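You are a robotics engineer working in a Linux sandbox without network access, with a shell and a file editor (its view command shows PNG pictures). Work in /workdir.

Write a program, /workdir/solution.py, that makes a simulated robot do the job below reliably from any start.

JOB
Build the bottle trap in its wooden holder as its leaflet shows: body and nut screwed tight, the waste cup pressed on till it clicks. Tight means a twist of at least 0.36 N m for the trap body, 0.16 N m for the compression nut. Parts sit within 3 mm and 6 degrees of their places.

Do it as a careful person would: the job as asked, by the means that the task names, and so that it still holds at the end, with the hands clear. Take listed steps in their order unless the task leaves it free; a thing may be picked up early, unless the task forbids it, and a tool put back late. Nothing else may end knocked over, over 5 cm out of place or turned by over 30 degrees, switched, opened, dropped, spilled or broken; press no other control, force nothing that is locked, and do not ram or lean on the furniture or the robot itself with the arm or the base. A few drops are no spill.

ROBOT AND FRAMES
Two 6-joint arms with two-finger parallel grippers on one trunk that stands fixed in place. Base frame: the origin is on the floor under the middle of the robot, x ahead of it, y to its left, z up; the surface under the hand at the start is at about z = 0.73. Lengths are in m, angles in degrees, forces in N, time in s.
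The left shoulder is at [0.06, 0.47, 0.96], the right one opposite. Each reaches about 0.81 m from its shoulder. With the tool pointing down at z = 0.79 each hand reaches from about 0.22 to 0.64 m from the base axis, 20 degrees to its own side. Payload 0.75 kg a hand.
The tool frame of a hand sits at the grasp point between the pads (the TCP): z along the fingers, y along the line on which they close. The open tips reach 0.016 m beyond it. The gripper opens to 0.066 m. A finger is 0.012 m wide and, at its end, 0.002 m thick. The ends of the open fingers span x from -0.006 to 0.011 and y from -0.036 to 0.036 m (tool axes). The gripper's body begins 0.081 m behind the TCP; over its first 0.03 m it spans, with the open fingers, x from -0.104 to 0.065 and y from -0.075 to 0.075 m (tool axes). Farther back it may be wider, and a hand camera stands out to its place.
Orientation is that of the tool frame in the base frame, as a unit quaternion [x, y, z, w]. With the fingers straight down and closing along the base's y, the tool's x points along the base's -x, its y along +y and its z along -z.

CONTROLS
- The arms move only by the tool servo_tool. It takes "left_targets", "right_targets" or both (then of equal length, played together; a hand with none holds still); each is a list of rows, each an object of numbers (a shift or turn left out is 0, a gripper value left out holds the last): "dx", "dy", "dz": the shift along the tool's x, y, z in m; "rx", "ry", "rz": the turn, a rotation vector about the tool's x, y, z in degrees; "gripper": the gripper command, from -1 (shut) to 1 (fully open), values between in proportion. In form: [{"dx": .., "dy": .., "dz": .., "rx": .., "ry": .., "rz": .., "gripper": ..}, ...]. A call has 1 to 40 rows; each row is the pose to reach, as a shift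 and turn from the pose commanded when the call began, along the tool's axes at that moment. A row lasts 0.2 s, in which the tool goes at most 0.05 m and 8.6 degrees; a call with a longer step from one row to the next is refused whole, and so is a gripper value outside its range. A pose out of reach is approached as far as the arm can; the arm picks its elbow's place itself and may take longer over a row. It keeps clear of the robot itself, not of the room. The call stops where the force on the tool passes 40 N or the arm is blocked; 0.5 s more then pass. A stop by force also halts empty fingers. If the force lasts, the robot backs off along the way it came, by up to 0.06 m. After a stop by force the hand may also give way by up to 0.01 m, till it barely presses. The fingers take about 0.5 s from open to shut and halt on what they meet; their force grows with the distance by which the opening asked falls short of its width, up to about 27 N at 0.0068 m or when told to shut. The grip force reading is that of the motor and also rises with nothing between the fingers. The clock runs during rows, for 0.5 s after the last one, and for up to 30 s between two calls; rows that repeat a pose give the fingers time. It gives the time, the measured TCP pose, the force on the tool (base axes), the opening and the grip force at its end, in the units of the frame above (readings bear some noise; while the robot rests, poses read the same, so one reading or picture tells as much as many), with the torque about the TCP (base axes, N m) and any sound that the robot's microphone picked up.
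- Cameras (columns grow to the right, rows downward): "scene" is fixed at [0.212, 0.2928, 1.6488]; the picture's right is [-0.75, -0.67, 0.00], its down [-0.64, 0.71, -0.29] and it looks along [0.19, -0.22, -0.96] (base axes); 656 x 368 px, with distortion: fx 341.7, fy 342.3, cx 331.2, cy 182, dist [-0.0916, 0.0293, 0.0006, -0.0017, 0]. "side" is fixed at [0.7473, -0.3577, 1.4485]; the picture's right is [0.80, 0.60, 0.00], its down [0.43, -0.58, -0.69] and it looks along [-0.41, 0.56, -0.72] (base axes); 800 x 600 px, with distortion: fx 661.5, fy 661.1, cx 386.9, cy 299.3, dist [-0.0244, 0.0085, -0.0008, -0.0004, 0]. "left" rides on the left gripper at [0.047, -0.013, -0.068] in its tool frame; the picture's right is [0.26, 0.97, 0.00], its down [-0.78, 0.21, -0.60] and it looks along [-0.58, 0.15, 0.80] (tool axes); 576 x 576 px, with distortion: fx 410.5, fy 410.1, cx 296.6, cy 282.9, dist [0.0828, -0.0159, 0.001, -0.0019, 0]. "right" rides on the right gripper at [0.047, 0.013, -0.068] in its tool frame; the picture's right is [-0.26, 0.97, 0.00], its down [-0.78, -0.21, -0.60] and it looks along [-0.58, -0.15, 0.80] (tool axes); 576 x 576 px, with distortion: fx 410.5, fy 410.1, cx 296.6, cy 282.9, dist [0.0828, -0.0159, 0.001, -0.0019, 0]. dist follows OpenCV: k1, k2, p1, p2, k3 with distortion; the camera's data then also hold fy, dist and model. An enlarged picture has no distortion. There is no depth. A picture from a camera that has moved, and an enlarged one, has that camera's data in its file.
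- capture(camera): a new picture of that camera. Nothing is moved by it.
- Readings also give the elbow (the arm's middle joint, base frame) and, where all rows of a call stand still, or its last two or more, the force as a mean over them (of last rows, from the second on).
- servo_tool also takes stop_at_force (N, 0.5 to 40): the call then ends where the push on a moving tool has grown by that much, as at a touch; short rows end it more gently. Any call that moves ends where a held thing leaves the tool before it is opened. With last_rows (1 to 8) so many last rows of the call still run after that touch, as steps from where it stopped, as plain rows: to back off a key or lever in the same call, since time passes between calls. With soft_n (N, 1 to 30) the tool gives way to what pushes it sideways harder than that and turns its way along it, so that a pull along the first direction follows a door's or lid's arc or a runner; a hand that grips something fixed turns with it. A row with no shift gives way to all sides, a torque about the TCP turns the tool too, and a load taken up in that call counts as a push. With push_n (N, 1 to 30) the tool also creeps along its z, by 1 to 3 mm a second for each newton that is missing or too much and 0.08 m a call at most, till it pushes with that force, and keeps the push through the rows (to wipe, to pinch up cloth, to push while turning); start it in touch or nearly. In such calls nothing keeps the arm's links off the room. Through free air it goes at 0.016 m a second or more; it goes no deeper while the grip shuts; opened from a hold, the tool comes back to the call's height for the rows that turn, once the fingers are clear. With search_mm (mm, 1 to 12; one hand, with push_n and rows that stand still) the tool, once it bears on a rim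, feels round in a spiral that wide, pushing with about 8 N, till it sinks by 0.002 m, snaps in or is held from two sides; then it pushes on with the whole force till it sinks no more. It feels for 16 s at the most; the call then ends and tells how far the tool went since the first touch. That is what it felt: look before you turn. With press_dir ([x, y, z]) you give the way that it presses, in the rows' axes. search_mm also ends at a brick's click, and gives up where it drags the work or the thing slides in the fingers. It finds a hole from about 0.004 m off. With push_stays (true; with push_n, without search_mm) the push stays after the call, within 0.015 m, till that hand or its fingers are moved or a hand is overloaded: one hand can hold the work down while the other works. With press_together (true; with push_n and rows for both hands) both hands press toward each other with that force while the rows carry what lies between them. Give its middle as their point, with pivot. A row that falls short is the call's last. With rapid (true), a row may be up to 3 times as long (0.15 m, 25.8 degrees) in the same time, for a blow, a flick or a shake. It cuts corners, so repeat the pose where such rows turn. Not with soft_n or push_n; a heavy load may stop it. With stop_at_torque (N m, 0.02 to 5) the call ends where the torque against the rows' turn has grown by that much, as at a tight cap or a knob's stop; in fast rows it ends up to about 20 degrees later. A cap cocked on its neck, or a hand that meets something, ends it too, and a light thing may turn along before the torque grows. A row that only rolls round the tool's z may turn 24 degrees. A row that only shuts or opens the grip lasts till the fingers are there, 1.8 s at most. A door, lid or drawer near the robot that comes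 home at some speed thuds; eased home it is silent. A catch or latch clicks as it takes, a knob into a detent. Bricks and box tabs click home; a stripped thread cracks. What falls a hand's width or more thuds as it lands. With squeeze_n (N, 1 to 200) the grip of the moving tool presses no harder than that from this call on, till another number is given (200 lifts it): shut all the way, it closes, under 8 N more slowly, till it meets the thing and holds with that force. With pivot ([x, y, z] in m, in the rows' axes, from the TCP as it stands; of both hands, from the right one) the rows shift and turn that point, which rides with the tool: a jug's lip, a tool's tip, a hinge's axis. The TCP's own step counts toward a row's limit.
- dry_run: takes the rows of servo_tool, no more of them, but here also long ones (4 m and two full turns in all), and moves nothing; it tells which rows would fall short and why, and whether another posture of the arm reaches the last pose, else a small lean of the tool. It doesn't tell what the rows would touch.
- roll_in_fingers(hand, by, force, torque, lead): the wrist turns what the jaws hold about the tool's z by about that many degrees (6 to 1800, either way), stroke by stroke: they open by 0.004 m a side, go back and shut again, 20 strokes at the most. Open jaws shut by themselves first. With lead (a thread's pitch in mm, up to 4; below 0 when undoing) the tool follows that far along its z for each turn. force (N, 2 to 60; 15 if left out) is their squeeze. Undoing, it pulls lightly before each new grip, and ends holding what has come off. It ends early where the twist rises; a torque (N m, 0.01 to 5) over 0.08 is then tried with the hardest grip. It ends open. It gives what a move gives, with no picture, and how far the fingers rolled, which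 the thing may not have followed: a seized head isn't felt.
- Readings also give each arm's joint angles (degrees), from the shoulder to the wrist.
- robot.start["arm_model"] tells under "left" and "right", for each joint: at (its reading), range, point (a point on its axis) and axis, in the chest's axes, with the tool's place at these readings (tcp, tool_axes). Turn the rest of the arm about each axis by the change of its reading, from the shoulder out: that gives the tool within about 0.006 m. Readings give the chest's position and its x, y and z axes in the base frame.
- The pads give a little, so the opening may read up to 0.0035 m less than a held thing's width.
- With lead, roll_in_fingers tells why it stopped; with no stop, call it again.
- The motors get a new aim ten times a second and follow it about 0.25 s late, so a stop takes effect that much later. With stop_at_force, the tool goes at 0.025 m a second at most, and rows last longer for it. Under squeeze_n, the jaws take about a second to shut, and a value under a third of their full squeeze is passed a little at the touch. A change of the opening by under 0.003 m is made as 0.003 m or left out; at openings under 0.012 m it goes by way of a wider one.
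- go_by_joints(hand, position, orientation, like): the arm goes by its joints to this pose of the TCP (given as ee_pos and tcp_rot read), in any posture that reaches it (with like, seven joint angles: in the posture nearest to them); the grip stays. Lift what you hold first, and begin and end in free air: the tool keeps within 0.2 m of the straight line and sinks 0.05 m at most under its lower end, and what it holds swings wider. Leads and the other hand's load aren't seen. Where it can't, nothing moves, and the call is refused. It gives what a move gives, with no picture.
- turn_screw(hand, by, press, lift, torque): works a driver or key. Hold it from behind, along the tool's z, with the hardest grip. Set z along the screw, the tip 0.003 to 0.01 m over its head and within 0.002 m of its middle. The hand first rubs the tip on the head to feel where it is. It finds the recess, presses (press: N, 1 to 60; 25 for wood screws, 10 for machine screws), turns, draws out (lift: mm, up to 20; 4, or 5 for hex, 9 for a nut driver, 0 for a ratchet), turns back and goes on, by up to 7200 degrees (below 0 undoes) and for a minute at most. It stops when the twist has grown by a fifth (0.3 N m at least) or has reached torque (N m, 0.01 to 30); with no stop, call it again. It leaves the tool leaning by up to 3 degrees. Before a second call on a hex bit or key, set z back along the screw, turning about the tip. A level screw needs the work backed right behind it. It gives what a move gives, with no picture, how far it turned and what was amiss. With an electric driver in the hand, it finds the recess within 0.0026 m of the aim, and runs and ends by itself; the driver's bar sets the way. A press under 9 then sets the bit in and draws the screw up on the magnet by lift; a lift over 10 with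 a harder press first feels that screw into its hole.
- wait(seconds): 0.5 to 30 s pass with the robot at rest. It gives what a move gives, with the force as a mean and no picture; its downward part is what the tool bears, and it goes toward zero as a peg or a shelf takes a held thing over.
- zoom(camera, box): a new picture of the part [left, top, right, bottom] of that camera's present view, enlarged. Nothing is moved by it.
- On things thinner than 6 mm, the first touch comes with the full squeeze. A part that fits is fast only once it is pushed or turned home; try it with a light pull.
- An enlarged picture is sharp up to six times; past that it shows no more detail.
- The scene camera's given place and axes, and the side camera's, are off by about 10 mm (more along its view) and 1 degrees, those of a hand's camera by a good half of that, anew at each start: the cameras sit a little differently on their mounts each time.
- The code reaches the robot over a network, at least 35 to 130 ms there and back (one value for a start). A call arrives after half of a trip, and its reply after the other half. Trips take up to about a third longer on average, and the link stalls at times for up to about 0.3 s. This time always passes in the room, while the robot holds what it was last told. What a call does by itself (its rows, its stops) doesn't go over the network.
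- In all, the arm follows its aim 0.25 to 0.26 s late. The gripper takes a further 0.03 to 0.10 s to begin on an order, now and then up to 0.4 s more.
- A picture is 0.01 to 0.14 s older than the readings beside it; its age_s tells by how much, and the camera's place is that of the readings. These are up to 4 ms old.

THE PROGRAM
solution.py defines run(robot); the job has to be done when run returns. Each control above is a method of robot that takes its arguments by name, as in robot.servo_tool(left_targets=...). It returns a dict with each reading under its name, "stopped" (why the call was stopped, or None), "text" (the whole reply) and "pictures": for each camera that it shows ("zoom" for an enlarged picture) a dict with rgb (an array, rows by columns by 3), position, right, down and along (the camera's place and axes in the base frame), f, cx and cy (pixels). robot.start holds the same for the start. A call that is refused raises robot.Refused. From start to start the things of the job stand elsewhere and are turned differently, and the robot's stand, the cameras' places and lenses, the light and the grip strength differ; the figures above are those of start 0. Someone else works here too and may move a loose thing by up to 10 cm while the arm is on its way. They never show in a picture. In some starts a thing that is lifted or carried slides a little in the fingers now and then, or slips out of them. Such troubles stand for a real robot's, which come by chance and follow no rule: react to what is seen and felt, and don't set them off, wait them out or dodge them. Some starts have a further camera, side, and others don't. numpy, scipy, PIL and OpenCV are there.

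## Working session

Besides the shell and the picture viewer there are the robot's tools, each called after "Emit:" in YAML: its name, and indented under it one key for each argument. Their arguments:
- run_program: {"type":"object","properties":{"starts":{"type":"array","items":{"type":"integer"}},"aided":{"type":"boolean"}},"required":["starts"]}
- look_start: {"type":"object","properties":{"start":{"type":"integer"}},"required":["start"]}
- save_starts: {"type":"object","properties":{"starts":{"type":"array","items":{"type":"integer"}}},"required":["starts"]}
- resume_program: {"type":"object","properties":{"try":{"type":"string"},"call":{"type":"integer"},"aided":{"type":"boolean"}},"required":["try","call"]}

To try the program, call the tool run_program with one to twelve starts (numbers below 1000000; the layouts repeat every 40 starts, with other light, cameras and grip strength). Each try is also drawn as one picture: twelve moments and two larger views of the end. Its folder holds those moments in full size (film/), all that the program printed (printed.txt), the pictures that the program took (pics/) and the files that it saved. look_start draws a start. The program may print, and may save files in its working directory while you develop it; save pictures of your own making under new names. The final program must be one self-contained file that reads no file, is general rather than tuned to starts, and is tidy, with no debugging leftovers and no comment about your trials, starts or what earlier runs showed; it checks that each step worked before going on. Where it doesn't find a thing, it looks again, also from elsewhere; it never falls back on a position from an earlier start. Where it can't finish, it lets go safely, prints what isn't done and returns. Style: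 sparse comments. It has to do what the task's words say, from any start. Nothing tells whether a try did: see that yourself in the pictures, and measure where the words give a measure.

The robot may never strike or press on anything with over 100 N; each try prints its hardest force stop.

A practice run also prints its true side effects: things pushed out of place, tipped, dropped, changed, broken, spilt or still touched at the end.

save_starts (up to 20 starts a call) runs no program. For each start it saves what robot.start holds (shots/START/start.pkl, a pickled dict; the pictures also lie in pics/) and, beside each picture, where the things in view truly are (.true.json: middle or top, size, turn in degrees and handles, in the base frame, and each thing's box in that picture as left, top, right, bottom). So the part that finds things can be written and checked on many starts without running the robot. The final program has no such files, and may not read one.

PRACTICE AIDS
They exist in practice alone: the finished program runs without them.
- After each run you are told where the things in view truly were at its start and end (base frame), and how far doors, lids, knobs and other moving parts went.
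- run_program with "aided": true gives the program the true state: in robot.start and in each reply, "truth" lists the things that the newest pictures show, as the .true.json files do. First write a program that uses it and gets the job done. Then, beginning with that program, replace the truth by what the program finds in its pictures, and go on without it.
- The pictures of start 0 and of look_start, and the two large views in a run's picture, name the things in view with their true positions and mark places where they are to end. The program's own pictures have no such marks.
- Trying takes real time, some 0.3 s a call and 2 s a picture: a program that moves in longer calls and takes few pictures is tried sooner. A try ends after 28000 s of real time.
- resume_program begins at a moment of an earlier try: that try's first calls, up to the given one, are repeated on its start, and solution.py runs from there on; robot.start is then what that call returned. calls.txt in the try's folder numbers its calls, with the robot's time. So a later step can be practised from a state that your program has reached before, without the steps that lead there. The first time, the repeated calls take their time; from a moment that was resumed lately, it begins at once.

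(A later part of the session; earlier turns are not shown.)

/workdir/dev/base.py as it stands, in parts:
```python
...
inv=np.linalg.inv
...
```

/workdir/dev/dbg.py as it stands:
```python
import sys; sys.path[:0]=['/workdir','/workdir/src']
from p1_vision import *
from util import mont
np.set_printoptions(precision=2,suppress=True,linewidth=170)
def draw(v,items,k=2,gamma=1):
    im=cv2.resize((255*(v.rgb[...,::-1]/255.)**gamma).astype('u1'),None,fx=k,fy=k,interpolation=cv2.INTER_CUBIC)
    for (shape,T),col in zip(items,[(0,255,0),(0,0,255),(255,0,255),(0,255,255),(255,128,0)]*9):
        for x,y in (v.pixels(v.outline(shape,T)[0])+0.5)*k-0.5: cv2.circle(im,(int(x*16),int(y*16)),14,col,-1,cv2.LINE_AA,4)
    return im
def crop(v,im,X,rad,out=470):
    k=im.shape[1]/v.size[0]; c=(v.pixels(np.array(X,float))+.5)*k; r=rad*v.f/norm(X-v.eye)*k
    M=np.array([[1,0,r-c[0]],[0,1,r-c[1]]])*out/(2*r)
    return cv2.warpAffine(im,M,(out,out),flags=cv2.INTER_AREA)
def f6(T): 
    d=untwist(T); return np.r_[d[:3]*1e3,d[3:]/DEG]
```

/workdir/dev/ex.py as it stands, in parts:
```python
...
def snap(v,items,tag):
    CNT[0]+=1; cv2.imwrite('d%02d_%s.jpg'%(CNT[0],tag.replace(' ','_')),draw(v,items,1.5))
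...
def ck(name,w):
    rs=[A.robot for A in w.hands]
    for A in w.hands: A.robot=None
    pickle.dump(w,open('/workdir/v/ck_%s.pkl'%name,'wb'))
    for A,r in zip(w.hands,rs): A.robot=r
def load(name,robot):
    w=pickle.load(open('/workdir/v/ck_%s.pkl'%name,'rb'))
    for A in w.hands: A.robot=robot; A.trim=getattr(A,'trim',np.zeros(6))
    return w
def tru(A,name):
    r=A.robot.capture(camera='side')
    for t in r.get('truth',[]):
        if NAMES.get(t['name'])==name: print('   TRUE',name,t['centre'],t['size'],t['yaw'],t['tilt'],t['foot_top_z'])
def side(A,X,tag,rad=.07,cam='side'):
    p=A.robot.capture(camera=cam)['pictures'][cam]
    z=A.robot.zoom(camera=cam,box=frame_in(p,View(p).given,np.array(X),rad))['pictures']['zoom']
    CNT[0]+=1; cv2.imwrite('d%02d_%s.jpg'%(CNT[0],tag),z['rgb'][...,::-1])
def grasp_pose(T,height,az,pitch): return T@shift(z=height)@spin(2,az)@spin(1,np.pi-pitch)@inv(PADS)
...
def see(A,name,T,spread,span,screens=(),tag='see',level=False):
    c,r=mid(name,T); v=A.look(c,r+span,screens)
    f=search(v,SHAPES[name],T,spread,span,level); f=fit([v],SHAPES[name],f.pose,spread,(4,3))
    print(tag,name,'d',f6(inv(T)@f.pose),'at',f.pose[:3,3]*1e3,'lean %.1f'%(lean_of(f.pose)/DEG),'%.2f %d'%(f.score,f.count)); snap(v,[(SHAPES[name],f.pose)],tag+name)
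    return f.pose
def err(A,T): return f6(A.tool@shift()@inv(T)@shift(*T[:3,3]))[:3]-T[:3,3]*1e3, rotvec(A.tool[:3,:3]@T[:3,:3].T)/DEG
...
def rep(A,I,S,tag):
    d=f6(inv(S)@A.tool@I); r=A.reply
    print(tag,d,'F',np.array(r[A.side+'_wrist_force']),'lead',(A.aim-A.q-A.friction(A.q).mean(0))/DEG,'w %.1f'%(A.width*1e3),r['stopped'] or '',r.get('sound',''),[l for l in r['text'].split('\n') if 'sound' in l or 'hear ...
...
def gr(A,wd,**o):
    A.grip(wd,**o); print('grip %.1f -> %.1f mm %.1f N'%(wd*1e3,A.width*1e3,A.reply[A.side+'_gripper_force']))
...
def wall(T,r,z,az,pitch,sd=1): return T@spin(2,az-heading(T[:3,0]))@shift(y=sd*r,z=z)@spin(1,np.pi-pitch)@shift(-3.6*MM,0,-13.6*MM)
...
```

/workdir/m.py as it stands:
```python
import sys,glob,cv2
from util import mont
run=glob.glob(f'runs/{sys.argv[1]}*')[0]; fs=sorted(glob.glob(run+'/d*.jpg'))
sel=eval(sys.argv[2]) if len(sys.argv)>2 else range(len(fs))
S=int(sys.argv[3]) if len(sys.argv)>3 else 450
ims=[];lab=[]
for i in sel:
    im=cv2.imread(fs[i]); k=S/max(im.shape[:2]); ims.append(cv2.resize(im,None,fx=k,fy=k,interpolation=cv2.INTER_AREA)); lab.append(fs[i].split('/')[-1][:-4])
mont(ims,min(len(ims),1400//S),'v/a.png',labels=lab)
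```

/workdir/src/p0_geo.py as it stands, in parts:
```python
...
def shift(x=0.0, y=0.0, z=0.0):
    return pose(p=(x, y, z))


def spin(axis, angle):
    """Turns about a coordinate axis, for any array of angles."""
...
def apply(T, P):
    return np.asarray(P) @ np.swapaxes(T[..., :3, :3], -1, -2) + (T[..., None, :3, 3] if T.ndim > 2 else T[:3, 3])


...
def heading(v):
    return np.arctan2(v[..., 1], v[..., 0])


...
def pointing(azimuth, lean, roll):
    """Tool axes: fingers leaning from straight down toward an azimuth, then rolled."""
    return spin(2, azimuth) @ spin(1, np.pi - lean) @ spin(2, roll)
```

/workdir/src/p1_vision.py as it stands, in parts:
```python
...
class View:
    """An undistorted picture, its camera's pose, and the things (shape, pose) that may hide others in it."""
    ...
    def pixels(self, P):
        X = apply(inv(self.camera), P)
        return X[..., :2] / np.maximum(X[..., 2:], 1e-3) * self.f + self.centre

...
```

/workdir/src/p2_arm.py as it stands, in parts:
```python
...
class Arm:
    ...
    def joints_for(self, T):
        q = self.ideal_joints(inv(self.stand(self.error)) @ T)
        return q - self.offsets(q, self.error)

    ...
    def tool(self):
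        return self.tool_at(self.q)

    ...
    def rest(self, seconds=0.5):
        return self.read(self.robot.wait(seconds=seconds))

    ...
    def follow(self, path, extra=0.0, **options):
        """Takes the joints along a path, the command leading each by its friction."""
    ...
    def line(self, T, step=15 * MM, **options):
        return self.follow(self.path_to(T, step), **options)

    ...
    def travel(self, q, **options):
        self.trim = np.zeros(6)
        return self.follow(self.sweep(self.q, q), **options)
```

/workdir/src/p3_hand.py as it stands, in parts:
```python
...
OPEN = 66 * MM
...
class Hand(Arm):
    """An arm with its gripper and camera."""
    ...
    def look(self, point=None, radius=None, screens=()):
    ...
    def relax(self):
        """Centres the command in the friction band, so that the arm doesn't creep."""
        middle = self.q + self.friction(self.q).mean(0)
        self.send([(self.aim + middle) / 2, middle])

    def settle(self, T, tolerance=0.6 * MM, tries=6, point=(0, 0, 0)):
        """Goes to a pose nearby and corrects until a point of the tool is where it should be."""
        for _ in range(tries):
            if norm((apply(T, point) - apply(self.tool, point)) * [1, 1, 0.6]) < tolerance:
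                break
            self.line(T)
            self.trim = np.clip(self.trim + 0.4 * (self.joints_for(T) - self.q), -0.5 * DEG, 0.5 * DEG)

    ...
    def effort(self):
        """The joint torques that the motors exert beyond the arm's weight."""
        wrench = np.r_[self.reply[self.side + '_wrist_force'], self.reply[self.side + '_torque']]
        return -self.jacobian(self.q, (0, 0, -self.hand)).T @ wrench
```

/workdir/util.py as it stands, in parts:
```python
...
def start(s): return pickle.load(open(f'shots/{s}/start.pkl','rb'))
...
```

```bash
cd /workdir; cat > solution.py <<'E'
import sys; sys.path[:0]=['/workdir/dev','/workdir/src']
from ex import *
def run(robot):
    w=load('e',robot); A=w.hands[0]; H=w.H; C=w.C; to=w.to
    A.relax(); gr(A,OPEN); A.line(shift(z=.02)@A.tool)
    C=shift(*H[:2,3],.7862); g=lambda a:grasp_pose(C,.048,a*DEG,0)
    A.travel(A.joints_for(shift(z=.045)@g(2)))
    T=see(A,'body',C@spin(2,2*DEG),[.002]*3+[.02,.02,.05],.003); C=shift(*apply(T,[0,0,.048])-[0,0,.048])
    A.settle(shift(z=.02)@g(2)); A.settle(g(2),1*MM); A.relax(); gr(A,0)
    A.follow(A.joints_for(np.array([g(a) for a in range(-4,-53,-6)])))
    for a in range(-55,-100,-3):
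        A.follow(A.joints_for(np.array([shift(z=-.001)@g(a)]))); e1=A.effort()[5]
        print(a,e1)
        if e1<-.62: break
    A.relax(); gr(A,OPEN); A.line(shift(z=.06)@A.tool); tru(A,'body')
    w.T=see(A,'body',C@spin(2,-73*DEG),[.002]*3+[.02,.02,.05],.003)
    # tube
    T=shift(.451,-.111,.73); az=heading(T[:3,3]-A.shoulder); pitch=35*DEG
    g=lambda T:grasp_pose(T,.094,az-heading(T[:3,0]),pitch)
    print(A.joints_for(g(T))/DEG,A.bend/DEG)
    A.line(shift(z=.06)@A.tool)
    A.travel(A.joints_for(shift(z=.15)@g(T)))
    sp=[.005,.005,.001,.003,.003,1e-4]
    A.line(shift(z=.05)@g(T)); T=see(A,'tube',T,sp,.012,level=True)
    A.line(shift(z=.025)@g(T)); A.relax(); T=see(A,'tube',T,sp,.003,level=True)
    A.settle(shift(z=.025)@g(T)); A.line(g(T),8*MM); A.settle(g(T),.8*MM,2); A.relax(); print('at grasp',*err(A,g(T)))
    gr(A,0); I=inv(A.tool)@T
    A.line(shift(z=.16)@A.tool); A.relax()
    w.I=I=inv(A.tool)@see(A,'tube',A.tool@I,[.002]*3+[.05,.05,1e-4],.003,tag='held')
    ck('h',w)
E
```

```text
(no output)
```

Emit:
resume_program:
  try: "026_start0"
  call: 180
  aided: true

```text
start 0: the program ran to its end; ended at 341 s after 43 calls; force stops 0; side effects: bt tube is still touched; picture: runs/029_start0/film.png
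truly, at the start (base frame, m): trap bowl middle [0.604, 0.145, 0.76], turned -52.0 degrees; bowl seal middle [0.323, 0.187, 0.746], turned -105.0 degrees; inlet tube middle [0.454, -0.108, 0.782], turned 43.0 degrees; tube seal middle [0.302, 0.109, 0.747], turned -105.0 degrees; basket strainer middle [0.411, 0.327, 0.744], turned 158.0 degrees; trap body middle [0.558, 0.31, 0.756], turned 165.0 degrees; compression nut middle [0.421, 0.006, 0.742], turned 73.0 degrees; waste cup middle [0.334, -0.065, 0.749], turned 102.0 degrees; soap tank middle [0.31, 0.41, 0.753], turned -90.0 degrees; drip dish middle [0.395, 0.41, 0.738], turned -90.0 degrees; bristle head middle [0.49, 0.41, 0.749], turned -90.0 degrees; tube stand middle [0.525, -0.035, 0.747], turned -90.0 degrees; tank cap middle [0.565, 0.41, 0.739], turned -90.0 degrees; seal rest middle [0.314, 0.153, 0.737], turned -15.0 degrees
truly, at the end (base frame, m): trap bowl middle [0.435, 0.09, 0.768], turned -94.0 degrees; bowl seal middle [0.435, 0.09, 0.784], turned -69.0 degrees; inlet tube middle [0.451, -0.102, 0.939], turned 43.0 degrees; tube seal middle [0.302, 0.109, 0.747], turned -105.0 degrees; basket strainer middle [0.411, 0.327, 0.744], turned 158.0 degrees; trap body middle [0.439, 0.079, 0.826], turned -72.0 degrees; compression nut middle [0.421, 0.006, 0.742], turned 73.0 degrees; waste cup middle [0.334, -0.065, 0.749], turned 102.0 degrees; plate divider middle [0.375, -0.48, 0.778], turned -90.0 degrees; plate divider middle [0.415, -0.48, 0.778], turned -90.0 degrees; tube stand middle [0.525, -0.035, 0.747], turned -90.0 degrees; plate divider middle [0.455, -0.48, 0.778], turned -90.0 degrees; plate divider middle [0.495, -0.48, 0.778], turned -90.0 degrees; divider block middle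 [0.455, -0.48, 0.741], turned -90.0 degrees; plate divider middle [0.535, -0.48, 0.778], turned -90.0 degrees; seal rest middle [0.314, 0.153, 0.737], turned -15.0 degrees
grip 66.0 -> 65.5 mm 0.0 N
see body d [ 0.06 -0.03  0.14 -0.27  0.69 -0.49] at [432.06  86.97 786.34] lean 0.7 0.56 545
grip 0.0 -> 56.9 mm 27.1 N
-55 -0.051712215787699675
-58 -0.06949545441382048
-61 -0.09026796436770232
-64 -0.19303139123668206
-67 -0.23035174615708598
-70 -0.3306346859375693
-73 -0.520277197093813
-76 -0.6627991302801045
grip 66.0 -> 65.9 mm 0.2 N
   TRUE body [0.439, 0.079, 0.826] [0.081, 0.058, 0.08] -72.0 0 [0.786, 0.866]
see body d [-0.21  0.   -0.21 -0.21  0.52  1.9 ] at [432.57  87.41 786.13] lean 0.6 0.57 563
[55.79 58.33 44.35  0.67 41.8  -1.64] 11.223426176712428
see tube d [ 0.44  0.6   0.36 -0.06 -0.09  0.  ] at [ 451.44 -110.4   730.36] lean 0.1 0.69 128
see tube d [-0.17 -0.05  0.68 -0.18 -0.03 -0.  ] at [ 451.27 -110.45  731.04] lean 0.3 0.68 277
at grasp [-0.3   1.5  -2.56] [ 0.39  0.03 -0.15]
grip 0.0 -> 30.4 mm 27.6 N
held tube d [-0.16  0.1   0.28 -0.25  0.53 -0.  ] at [ 447.64 -105.28  887.45] lean 0.8 0.71 304
```

```bash
cd /workdir; tail -2 runs/029_start0/calls.txt; cat > solution.py <<'E'
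import sys; sys.path[:0]=['/workdir/dev','/workdir/src']
from ex import *
def run(robot):
    w=load('h',robot); A=w.hands[0]; H=w.H; I=w.I; B=w.T
    to=heading(H[:3,3]-A.shoulder)
    N=shift(*apply(B,[0,0,.08])[:2],.8); S=N@spin(2,to-heading((A.tool@I)[:2,3]-A.tool[:2,3]+.1*A.tool[:2,2])+heading((A.tool@I)[:3,0]))
    A.line(shift(z=.02)@A.tool)
    A.travel(A.joints_for(shift(z=.1)@S@inv(I))); A.line(shift(z=.074)@S@inv(I)); A.relax(); print(A.q/DEG)
    I=inv(A.tool)@see(A,'tube',A.tool@I,[.002]*3+[.05,.05,1e-4],.003,tag='held')
    B2=see(A,'body',B,[.003]*3+[.01]*3,.003,[(SHAPES['tube'],A.tool@I)])
    see(A,'holder',H,[.003]*3+[.01]*3,.003,[(SHAPES['tube'],A.tool@I),(SHAPES['body'],B),(SHAPES['bowl'],w.B)])
    v=A.look(); snap(v,[(SHAPES['tube'],A.tool@I),(SHAPES['body'],B),(SHAPES['holder'],H)],'all')
    A.settle(shift(z=.07)@S@inv(I),point=I[:3,3]); rep(A,I,S,'above')
    side(A,H[:3,3]+.15*UP,'in',.06)
    for z in (66,63,60,50,40,30,20,10,5,2,-1):
        A.line(shift(z=z*MM)@S@inv(I),4*MM); d=rep(A,I,S,'z %d'%z)
        if d[2]>z+3: break
    side(A,H[:3,3]+.13*UP,'in',.06); A.relax(); T=A.tool@I; gr(A,.05); A.line(shift(z=.04)@A.tool)
    w.Tu=see(A,'tube',S,[.002]*3+[.05,.05,1e-4],.003,[(SHAPES['body'],B)]); tru(A,'tube'); side(A,H[:3,3]+.13*UP,'in',.06)
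    A.line(shift(z=.03)@A.tool)
    # tube seal
    T=shift(.299,.106,.744); az=heading(T[:3,3]-A.shoulder)
    g=lambda T:wall(T,.01845,.001,az-50*DEG,0)
    A.travel(A.joints_for(shift(z=.2)@g(T)))
    A.line(shift(z=.05)@g(T),grip=.016); sp=[.005,.005,.001,.003,.003,1e-4]; T=see(A,'tube seal',T,sp,.01,level=True)
    A.line(shift(z=.018)@g(T)); A.relax(); T=see(A,'tube seal',T,sp,.003,level=True)
    A.settle(shift(z=.01)@g(T)); A.settle(g(T),.6*MM); A.relax(); print('at',*err(A,g(T)))
    gr(A,0); I=inv(A.tool)@T
    A.line(shift(z=.08)@A.tool); A.relax()
    w.I=inv(A.tool)@see(A,'tube seal',A.tool@I,[.002]*3+[.1,.1,1e-4],.003,tag='held')
    ck('i',w)
E
```

```text
222 341.1 s servo_tool
223 341.2 s zoom
```

Emit:
resume_program:
  try: "029_start0"
  call: 223
  aided: true

```text
start 0: the program ran to its end; ended at 401 s after 56 calls; force stops 0; side effects: bt seal is still touched; picture: runs/030_start0/film.png
truly, at the start (base frame, m): trap bowl middle [0.604, 0.145, 0.76], turned -52.0 degrees; bowl seal middle [0.323, 0.187, 0.746], turned -105.0 degrees; inlet tube middle [0.454, -0.108, 0.782], turned 43.0 degrees; tube seal middle [0.302, 0.109, 0.747], turned -105.0 degrees; basket strainer middle [0.411, 0.327, 0.744], turned 158.0 degrees; trap body middle [0.558, 0.31, 0.756], turned 165.0 degrees; compression nut middle [0.421, 0.006, 0.742], turned 73.0 degrees; waste cup middle [0.334, -0.065, 0.749], turned 102.0 degrees; soap tank middle [0.31, 0.41, 0.753], turned -90.0 degrees; drip dish middle [0.395, 0.41, 0.738], turned -90.0 degrees; bristle head middle [0.49, 0.41, 0.749], turned -90.0 degrees; tube stand middle [0.525, -0.035, 0.747], turned -90.0 degrees; tank cap middle [0.565, 0.41, 0.739], turned -90.0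 degrees; seal rest middle [0.314, 0.153, 0.737], turned -15.0 degrees
truly, at the end (base frame, m): trap bowl middle [0.435, 0.09, 0.768], turned -92.0 degrees; bowl seal middle [0.435, 0.089, 0.784], turned -68.0 degrees; inlet tube middle [0.436, 0.089, 0.853], turned 55.0 degrees; tube seal middle [0.303, 0.11, 0.827], turned -103.0 degrees; basket strainer middle [0.411, 0.327, 0.744], turned 158.0 degrees; trap body middle [0.439, 0.079, 0.826], turned -71.0 degrees; compression nut middle [0.421, 0.006, 0.742], turned 73.0 degrees; waste cup middle [0.334, -0.065, 0.749], turned 102.0 degrees; seal rest middle [0.314, 0.153, 0.737], turned -15.0 degrees; plate divider middle [0.375, -0.48, 0.778], turned -90.0 degrees; plate divider middle [0.415, -0.48, 0.778], turned -90.0 degrees; tube stand middle [0.525, -0.035, 0.747], turned -90.0 degrees; plate divider middle [0.455, -0.48, 0.778], turned -90.0 degrees; plate divider middle [0.495, -0.48, 0.778], turned -90.0 degrees; divider block middle [0.455, -0.48, 0.741], turned -90.0 degrees; soap tank middle [0.31, 0.41, 0.753], turned -90.0 degrees
[46.01 13.57 94.87 -1.59 36.57  0.8 ]
held tube d [ 0.09  0.02 -0.04  0.01 -0.06  0.  ] at [430.98  87.8  873.41] lean 0.3 0.72 303
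see body d [ 0.8  -0.35  0.49  0.01  0.01 -0.01] at [432.51  86.54 786.61] lean 0.6 0.98 9
see holder d [0. 0. 0. 0. 0. 0.] at [432.  87. 730.] lean 0.0 0.00 0
above [-0.13 -0.   70.16 -0.22  0.31  0.15] F [-9.5  8.3 -1.5] lead [-0.09  1.08 -0.42 -0.22 -0.2   0.3 ] w 30.4   []
z 66 [-0.19 -1.04 65.96 -0.02 -0.04 -0.13] F [ 1.6 -0.5  5.5] lead [ 0.11  0.95  0.55 -0.15 -0.19  0.23] w 30.4   []
z 63 [ 0.26 -0.34 62.81  0.1   0.06  0.07] F [ 0.1 -1.6  6.2] lead [-0.2   0.9   0.67 -0.04 -0.42  0.01] w 30.4   []
z 60 [ 0.73 -0.92 60.88 -0.21 -0.12  0.04] F [ 1.6 -3.1  5.7] lead [-0.15  0.88  0.46  0.15 -0.03 -0.2 ] w 30.4   []
z 50 [ 0.61 -1.05 50.46 -0.32 -0.21 -0.07] F [ 1.4 -2.7  5.4] lead [-0.15  1.14  0.23 -0.15  0.29  0.22] w 30.4   []
z 40 [ 0.5  -0.86 40.37 -0.32 -0.12 -0.07] F [ 2.  -2.1  6. ] lead [-0.1   1.14  0.23 -0.36  0.24  0.41] w 30.4   []
z 30 [-0.04 -1.39 30.46 -0.33 -0.15  0.11] F [1.9 0.3 5.3] lead [ 0.05  1.14  0.25  0.08  0.25 -0.25] w 30.4   []
z 20 [-0.63 -1.79 21.02 -0.3  -0.12 -0.02] F [ 0.1 -2.2  6.1] lead [-0.31  1.16  0.36  0.19  0.08 -0.38] w 30.4   []
z 10 [ 0.77 -0.63 10.74 -0.28 -0.11 -0.08] F [ 0.2 -2.9  5.1] lead [-0.08  1.16  0.3  -0.41  0.12  0.27] w 30.4   []
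z 5 [-0.04 -1.35  5.2  -0.32 -0.08  0.09] F [ 1.7 -1.4  4.9] lead [ 0.11  1.09  0.29 -0.07  0.22 -0.1 ] w 30.4   []
z 2 [ 0.52 -0.79  2.6  -0.32 -0.11 -0.11] F [-0.1 -1.3  5.3] lead [-0.09  1.17  0.25 -0.48  0.2   0.34] w 30.4   []
z -1 [ 0.74 -1.52  2.34 -0.43 -0.21  0.1 ] F [-0.8  1.4  6.7] lead [ 0.16  1.39  0.23 -0.04 -0.07 -0.07] w 30.4   []
grip 50.0 -> 50.3 mm 0.0 N
see tube d [ 0.12 -0.71  2.07 -0.39 -0.28 -0.  ] at [433.34  86.14 802.07] lean 0.5 0.72 180
   TRUE tube [0.436, 0.089, 0.853] [0.04, 0.04, 0.105] 55.0 0 [0.801, 0.906]
see tube seal d [ 0.25  0.17  1.08 -0.19  0.35 -0.  ] at [299.25 106.17 745.08] lean 0.4 0.89 444
see tube seal d [-0.21  0.16 -0.09  0.08  0.1  -0.  ] at [299.05 106.33 744.98] lean 0.5 0.88 344
at [-0.83 -0.67  0.7 ] [ 0.19  0.08 -0.06]
grip 0.0 -> 3.9 mm 27.1 N
held tube seal d [ 0.51 -0.5   0.48  0.47  1.63  0.  ] at [300.13 106.06 825.35] lean 2.0 0.87 264
```

```bash
cd /workdir; python m.py 030 "range(0,9)" 450; tail -1 runs/030_start0/calls.txt
```

```text
279 401.1 s zoom
```

View /workdir/v/a.png

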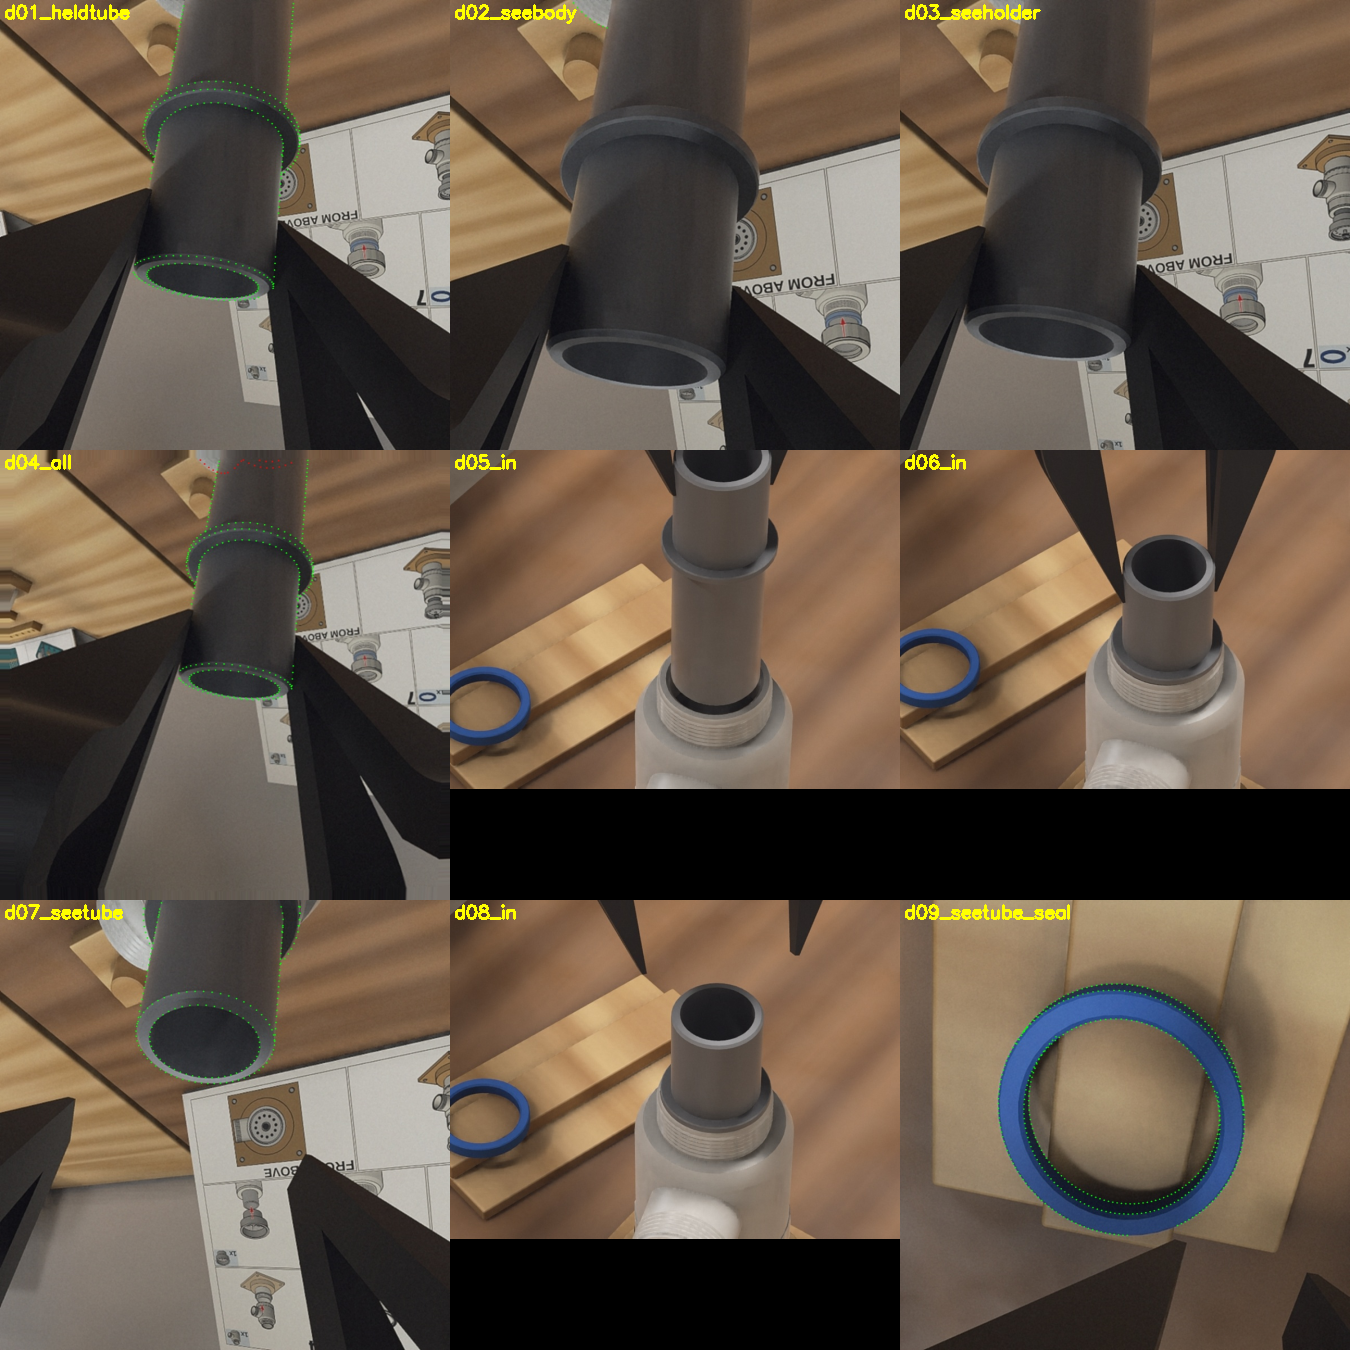

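```bash
cd /workdir; cat > solution.py <<'E'
import sys; sys.path[:0]=['/workdir/dev','/workdir/src']
from ex import *
def run(robot):
    w=load('i',robot); A=w.hands[0]; H=w.H; I=w.I; B=w.T; Tu=w.Tu
    print('tip in ring',apply(inv(I),[.0036,0,.0136])*1e3)
    S=shift(*apply(Tu,[0,0,.105]))@spin(2,heading((A.tool@I)[:3,0])+20*DEG)
    A.line(shift(z=.12)@A.tool)
    A.travel(A.joints_for(shift(z=.04)@S@inv(I))); A.line(shift(z=.012)@S@inv(I)); A.relax(); print(A.q/DEG)
    I=inv(A.tool)@see(A,'tube seal',A.tool@I,[.002]*3+[.05,.05,1e-4],.003,tag='held')
    Tu=see(A,'tube',Tu,[.002]*3+[.01,.01,1e-4],.003,[(SHAPES['tube seal'],A.tool@I),(SHAPES['body'],B)])
    S[:3,3]=apply(Tu,[0,0,.105])
    A.settle(shift(z=.003)@S@inv(I),.3*MM,point=I[:3,3]); rep(A,I,S,'above')
    for z in (1,-1,-2):
        A.settle(shift(z=z*MM)@S@inv(I),.3*MM,1); d=rep(A,I,S,'z %d'%z)
    I=inv(A.tool)@see(A,'tube seal',A.tool@I,[.002]*3+[.05,.05,1e-4],.003,[(SHAPES['tube'],Tu)],tag='held')
    side(A,S[:3,3],'in',.04); A.relax(); T=A.tool@I; gr(A,.014); A.rest(1); side(A,S[:3,3],'in',.04); tru(A,'tube seal'); A.line(shift(z=.02)@A.tool)
    side(A,S[:3,3],'in',.04); tru(A,'tube seal');tru(A,'tube')
    w.Tu=Tu
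    ck('j',w)
E
```

```text
(no output)
```

Emit:
resume_program:
  try: "030_start0"
  call: 279
  aided: true

```text
start 0: the program ran to its end; ended at 425 s after 29 calls; force stops 0; side effects: none; picture: runs/031_start0/film.png
truly, at the start (base frame, m): trap bowl middle [0.604, 0.145, 0.76], turned -52.0 degrees; bowl seal middle [0.323, 0.187, 0.746], turned -105.0 degrees; inlet tube middle [0.454, -0.108, 0.782], turned 43.0 degrees; tube seal middle [0.302, 0.109, 0.747], turned -105.0 degrees; basket strainer middle [0.411, 0.327, 0.744], turned 158.0 degrees; trap body middle [0.558, 0.31, 0.756], turned 165.0 degrees; compression nut middle [0.421, 0.006, 0.742], turned 73.0 degrees; waste cup middle [0.334, -0.065, 0.749], turned 102.0 degrees; soap tank middle [0.31, 0.41, 0.753], turned -90.0 degrees; drip dish middle [0.395, 0.41, 0.738], turned -90.0 degrees; bristle head middle [0.49, 0.41, 0.749], turned -90.0 degrees; tube stand middle [0.525, -0.035, 0.747], turned -90.0 degrees; tank cap middle [0.565, 0.41, 0.739], turned -90.0 degrees; seal rest middle [0.314, 0.153, 0.737], turned -15.0 degrees
truly, at the end (base frame, m): trap bowl middle [0.435, 0.09, 0.768], turned -92.0 degrees; bowl seal middle [0.435, 0.09, 0.784], turned -67.0 degrees; inlet tube middle [0.435, 0.089, 0.853], turned 56.0 degrees; tube seal middle [0.435, 0.089, 0.898], turned -80.0 degrees; basket strainer middle [0.411, 0.327, 0.744], turned 158.0 degrees; trap body middle [0.439, 0.079, 0.826], turned -70.0 degrees; compression nut middle [0.421, 0.006, 0.742], turned 73.0 degrees; waste cup middle [0.334, -0.065, 0.749], turned 102.0 degrees; plate divider middle [0.375, -0.48, 0.778], turned -90.0 degrees; tube stand middle [0.525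, -0.035, 0.747], turned -90.0 degrees; plate divider middle [0.415, -0.48, 0.778], turned -90.0 degrees; seal rest middle [0.314, 0.153, 0.737], turned -15.0 degrees; plate divider middle [0.455, -0.48, 0.778], turned -90.0 degrees; plate divider middle [0.495, -0.48, 0.778], turned -90.0 degrees; divider block middle [0.455, -0.48, 0.741], turned -90.0 degrees; plate divider middle [0.535, -0.48, 0.778], turned -90.0 degrees
tip in ring [17.03 -5.01  1.77]
[ 44.76  41.3   51.47  -0.82  85.77 -43.4 ]
held tube seal d [ 0.08  0.05 -0.14 -0.16 -0.7  -0.  ] at [432.37  87.72 914.73] lean 0.6 0.88 265
see tube d [-0.18 -0.5  -1.59  0.43  0.37 -0.  ] at [433.26  85.6  800.49] lean 0.1 0.69 176
above [-0.12  0.7   1.92  0.27  0.14  0.13] F [-0.5 -0.8  3.5] lead [-0.17  1.23  0.44  0.12  0.07 -0.2 ] w 3.9   []
z 1 [0.4  1.39 1.95 0.34 0.23 0.13] F [ 2.5 -2.2 -4.2] lead [-0.13 -1.39  0.63  0.09 -0.6  -0.13] w 3.9   []
z -1 [-0.03 -1.2   1.04 -0.41 -0.31 -0.27] F [ 13.5 -13.4  -0.5] lead [ 0.12 -1.16  0.36 -0.06 -0.01 -0.06] w 3.9   []
z -2 [-0.16 -0.26 -0.44 -0.18 -0.2  -0.02] F [ 9.6 -9.4 11.8] lead [-0.22  1.48  0.31  0.18  0.29  0.1 ] w 3.9   []
held tube seal d [ 0.03 -0.01 -0.1  -0.03 -0.35 -0.  ] at [433.42  85.26 904.95] lean 0.6 0.89 265
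grip 14.0 -> 13.7 mm 0.1 N
   TRUE tube seal [0.435, 0.089, 0.898] [0.041, 0.041, 0.006] -80.0 9 [0.892, 0.905]
   TRUE tube seal [0.435, 0.089, 0.898] [0.041, 0.041, 0.006] -80.0 9 [0.892, 0.905]
   TRUE tube [0.435, 0.089, 0.853] [0.04, 0.04, 0.105] 56.0 0 [0.801, 0.906]
```

```bash
cd /workdir; python m.py 031 "range(0,6)" 450; tail -1 runs/031_start0/calls.txt
```

```text
308 425.2 s capture
```

View /workdir/v/a.png

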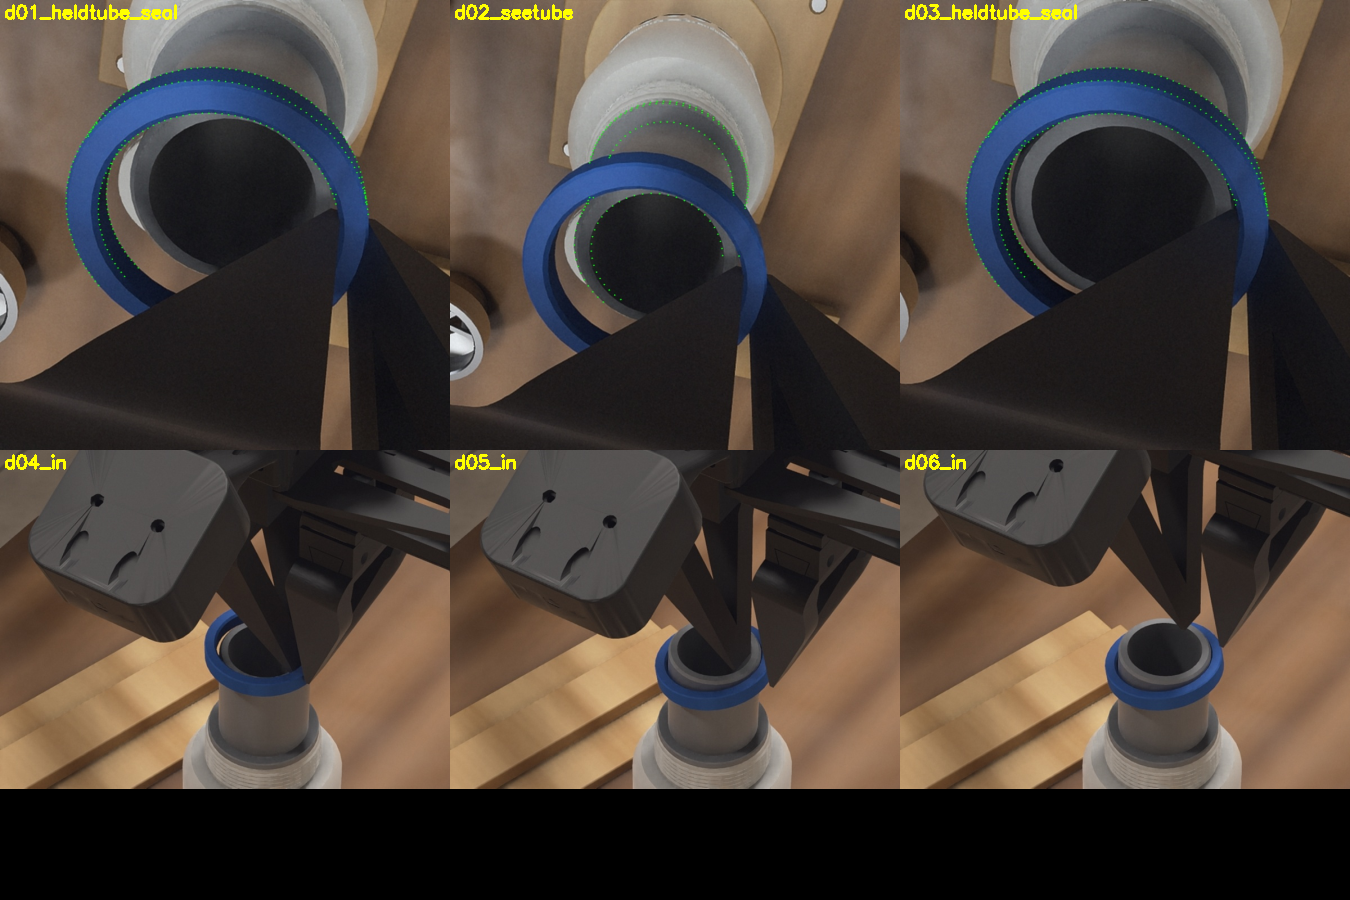

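```bash
cd /workdir; cat > solution.py <<'E'
import sys; sys.path[:0]=['/workdir/dev','/workdir/src']
from ex import *
def run(robot):
    w=load('j',robot); A=w.hands[0]; H=w.H; B=w.T; Tu=w.Tu
    to=heading(H[:3,3]-A.shoulder)
    C=shift(*apply(Tu,[0,0,.105])); g=lambda z,a=0:grasp_pose(C,z+.0016,to+a,0)
    A.line(g(.02),grip=.0355); A.relax()
    R=see(A,'tube seal',shift(z=-.01)@C,[.003]*3+[.1,.1,1e-4],.005,[(SHAPES['tube'],Tu)])
    Tu=see(A,'tube',Tu,[.002]*3+[.01,.01,1e-4],.003,[(SHAPES['tube seal'],R),(SHAPES['body'],B)]);C=shift(*apply(Tu,[0,0,.105]))
    A.settle(g(.004)); print(A.width)
    for z in (-4,-10,-16,-22,-28,-31):
        A.line(g(z*MM),3*MM); print(z,*err(A,g(z*MM)),A.reply['left_wrist_force']); tru(A,'tube seal')
    side(A,C[:3,3]-.02*UP,'in',.04); A.relax(); gr(A,.045); A.line(g(.02))
    R=see(A,'tube seal',shift(z=-.037)@C,[.003]*3+[.1,.1,1e-4],.005,[(SHAPES['tube'],Tu)]); tru(A,'tube'); tru(A,'tube seal')
    A.line(g(.06))
    # nut
    T=shift(.418,.003,.73); az=heading(T[:3,3]-A.shoulder)
    g=lambda T:grasp_pose(T,.012,az-heading(T[:3,0]),15*DEG)
    A.line(shift(z=.22)@g(T),grip=OPEN); A.line(shift(-.02,-.03,.22)@g(T))
    sp=[.005,.005,.001,.003,.003,1e-4]
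    ck('k',w)
E
```

```text
(no output)
```

Emit:
resume_program:
  try: "031_start0"
  call: 308
  aided: true

```text
start 0: the program ran to its end; ended at 456 s after 33 calls; force stops 0; side effects: none; picture: runs/032_start0/film.png
truly, at the start (base frame, m): trap bowl middle [0.604, 0.145, 0.76], turned -52.0 degrees; bowl seal middle [0.323, 0.187, 0.746], turned -105.0 degrees; inlet tube middle [0.454, -0.108, 0.782], turned 43.0 degrees; tube seal middle [0.302, 0.109, 0.747], turned -105.0 degrees; basket strainer middle [0.411, 0.327, 0.744], turned 158.0 degrees; trap body middle [0.558, 0.31, 0.756], turned 165.0 degrees; compression nut middle [0.421, 0.006, 0.742], turned 73.0 degrees; waste cup middle [0.334, -0.065, 0.749], turned 102.0 degrees; soap tank middle [0.31, 0.41, 0.753], turned -90.0 degrees; drip dish middle [0.395, 0.41, 0.738], turned -90.0 degrees; bristle head middle [0.49, 0.41, 0.749], turned -90.0 degrees; tube stand middle [0.525, -0.035, 0.747], turned -90.0 degrees; tank cap middle [0.565, 0.41, 0.739], turned -90.0 degrees; seal rest middle [0.314, 0.153, 0.737], turned -15.0 degrees
truly, at the end (base frame, m): trap bowl middle [0.435, 0.09, 0.768], turned -92.0 degrees; bowl seal middle [0.434, 0.089, 0.784], turned -67.0 degrees; inlet tube middle [0.435, 0.089, 0.853], turned 56.0 degrees; tube seal middle [0.436, 0.089, 0.872], turned -81.0 degrees; basket strainer middle [0.411, 0.327, 0.744], turned 158.0 degrees; trap body middle [0.439, 0.079, 0.826], turned -70.0 degrees; compression nut middle [0.421, 0.006, 0.742], turned 73.0 degrees; waste cup middle [0.334, -0.065, 0.749], turned 102.0 degrees; plate divider middle [0.375, -0.48, 0.778], turned -90.0 degrees; plate divider middle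 [0.415, -0.48, 0.778], turned -90.0 degrees; tube stand middle [0.525, -0.035, 0.747], turned -90.0 degrees; plate divider middle [0.455, -0.48, 0.778], turned -90.0 degrees; plate divider middle [0.495, -0.48, 0.778], turned -90.0 degrees; divider block middle [0.455, -0.48, 0.741], turned -90.0 degrees; seal rest middle [0.314, 0.153, 0.737], turned -15.0 degrees; plate divider middle [0.535, -0.48, 0.778], turned -90.0 degrees
see tube seal d [ 0.1   0.97  0.65  1.66 -8.7   0.03] at [433.55  86.52 896.13] lean 8.9 0.85 335
see tube d [-0.14  0.65  0.89 -0.12 -0.09  0.  ] at [433.01  86.21 801.37] lean 0.1 0.74 239
0.0359
-4 [-0.44 -0.19  0.42] [-0.1  -0.05 -0.09] [3.8, -2.1, 6.1]
   TRUE tube seal [0.436, 0.089, 0.872] [0.041, 0.041, 0.006] -81.0 0 [0.869, 0.875]
-10 [-0.21 -1.04  0.47] [-0.12 -0.06 -0.11] [3.5, -2.2, 4.3]
   TRUE tube seal [0.436, 0.089, 0.872] [0.041, 0.041, 0.006] -81.0 0 [0.869, 0.875]
-16 [0.66 0.01 0.78] [-0.11 -0.06  0.11] [1.4, -2.8, 5.4]
   TRUE tube seal [0.436, 0.089, 0.872] [0.041, 0.041, 0.006] -81.0 0 [0.869, 0.875]
-22 [ 0.75 -0.3   0.77] [-0.17 -0.1  -0.15] [2.8, -2.0, 5.5]
   TRUE tube seal [0.436, 0.089, 0.872] [0.041, 0.041, 0.006] -81.0 0 [0.869, 0.875]
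-28 [ 0.26 -0.88 -1.08] [-0.14 -0.08 -0.17] [3.1, -2.5, 5.2]
   TRUE tube seal [0.436, 0.089, 0.872] [0.041, 0.041, 0.006] -81.0 0 [0.869, 0.875]
-31 [ 0.04 -0.89  0.76] [-0.06  0.01 -0.23] [-1.7, 2.1, 6.2]
   TRUE tube seal [0.436, 0.089, 0.872] [0.041, 0.041, 0.006] -81.0 0 [0.869, 0.875]
grip 45.0 -> 44.9 mm 0.0 N
see tube seal d [ 0.27 -0.07  0.29 -0.14 -0.05  0.  ] at [433.26  86.29 869.66] lean 0.2 0.83 261
   TRUE tube [0.435, 0.089, 0.853] [0.04, 0.04, 0.105] 56.0 0 [0.801, 0.906]
   TRUE tube seal [0.436, 0.089, 0.872] [0.041, 0.041, 0.006] -81.0 0 [0.869, 0.875]
```

```bash
cd /workdir; python m.py 032 "range(0,4)" 450; tail -1 runs/032_start0/calls.txt
```

```text
341 455.8 s servo_tool
```

View /workdir/v/a.png

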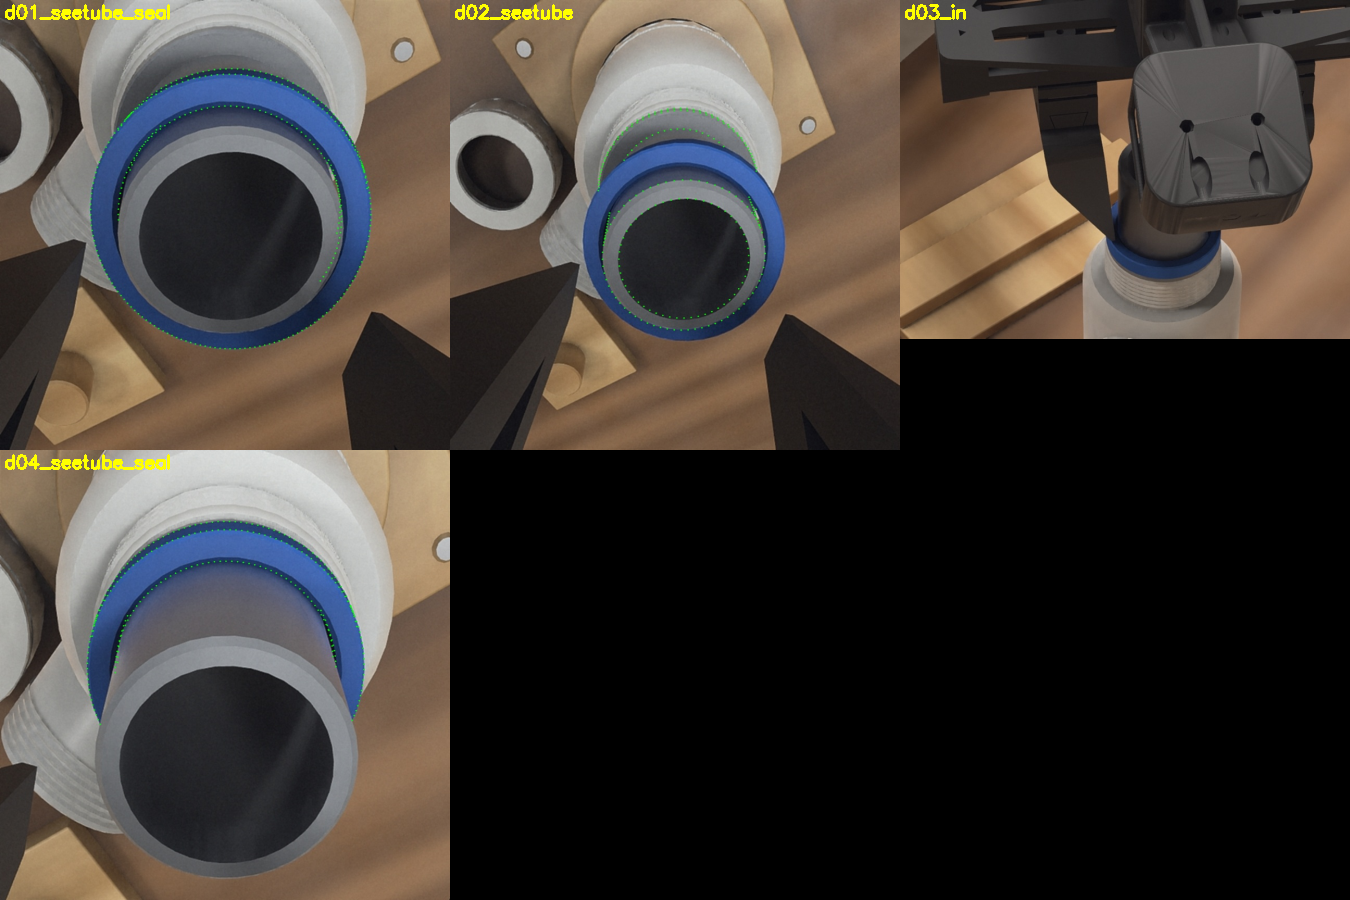

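```bash
cd /workdir; cat > solution.py <<'E'
import sys; sys.path[:0]=['/workdir/dev','/workdir/src']
from ex import *
TABLE=.73
def run(robot):
    t0=time.time()
    hands=[Hand(robot,s) for s in ('left','right')]
    for A in hands:
        A.travel(A.joints_for(shift(.2,.66*A.sign,1.05)@pointing(55*DEG*A.sign,0,0)))
    lens=robot.start['pictures']['scene']; v=View(lens)
    k=float(np.clip((v.eye[2]-TABLE)/v.f/.6e-3,1,6))
    X,Y=np.meshgrid(np.arange(.2,.76,.02),np.arange(-.46,.47,.02)); u=v.pixels(np.c_[X.ravel(),Y.ravel(),0*X.ravel()+TABLE])
    u=np.clip(u,0,v.size); lo,hi=u.min(0),u.max(0); box=v.size/k; n=np.ceil((hi-lo)/box/.96).astype(int)
    out=[]; truth={}
    for a in np.linspace(lo[0],hi[0]-box[0],n[0]):
        for b in np.linspace(lo[1],hi[1]-box[1],n[1]):
            if (((u>[a,b])&(u<[a,b]+box)).all(1)).sum()>3:
                r=robot.zoom(camera='scene',box=[float(x) for x in (a,b,a+box[0],b+box[1])]); out.append(((a,b,*box),r['pictures']['zoom']))
    r=robot.capture(camera='scene')
    print(k,n,len(out),time.time()-t0)
    pickle.dump((out,r,robot.start),open('tiles.pkl','wb'))
E
```

```text
(no output)
```

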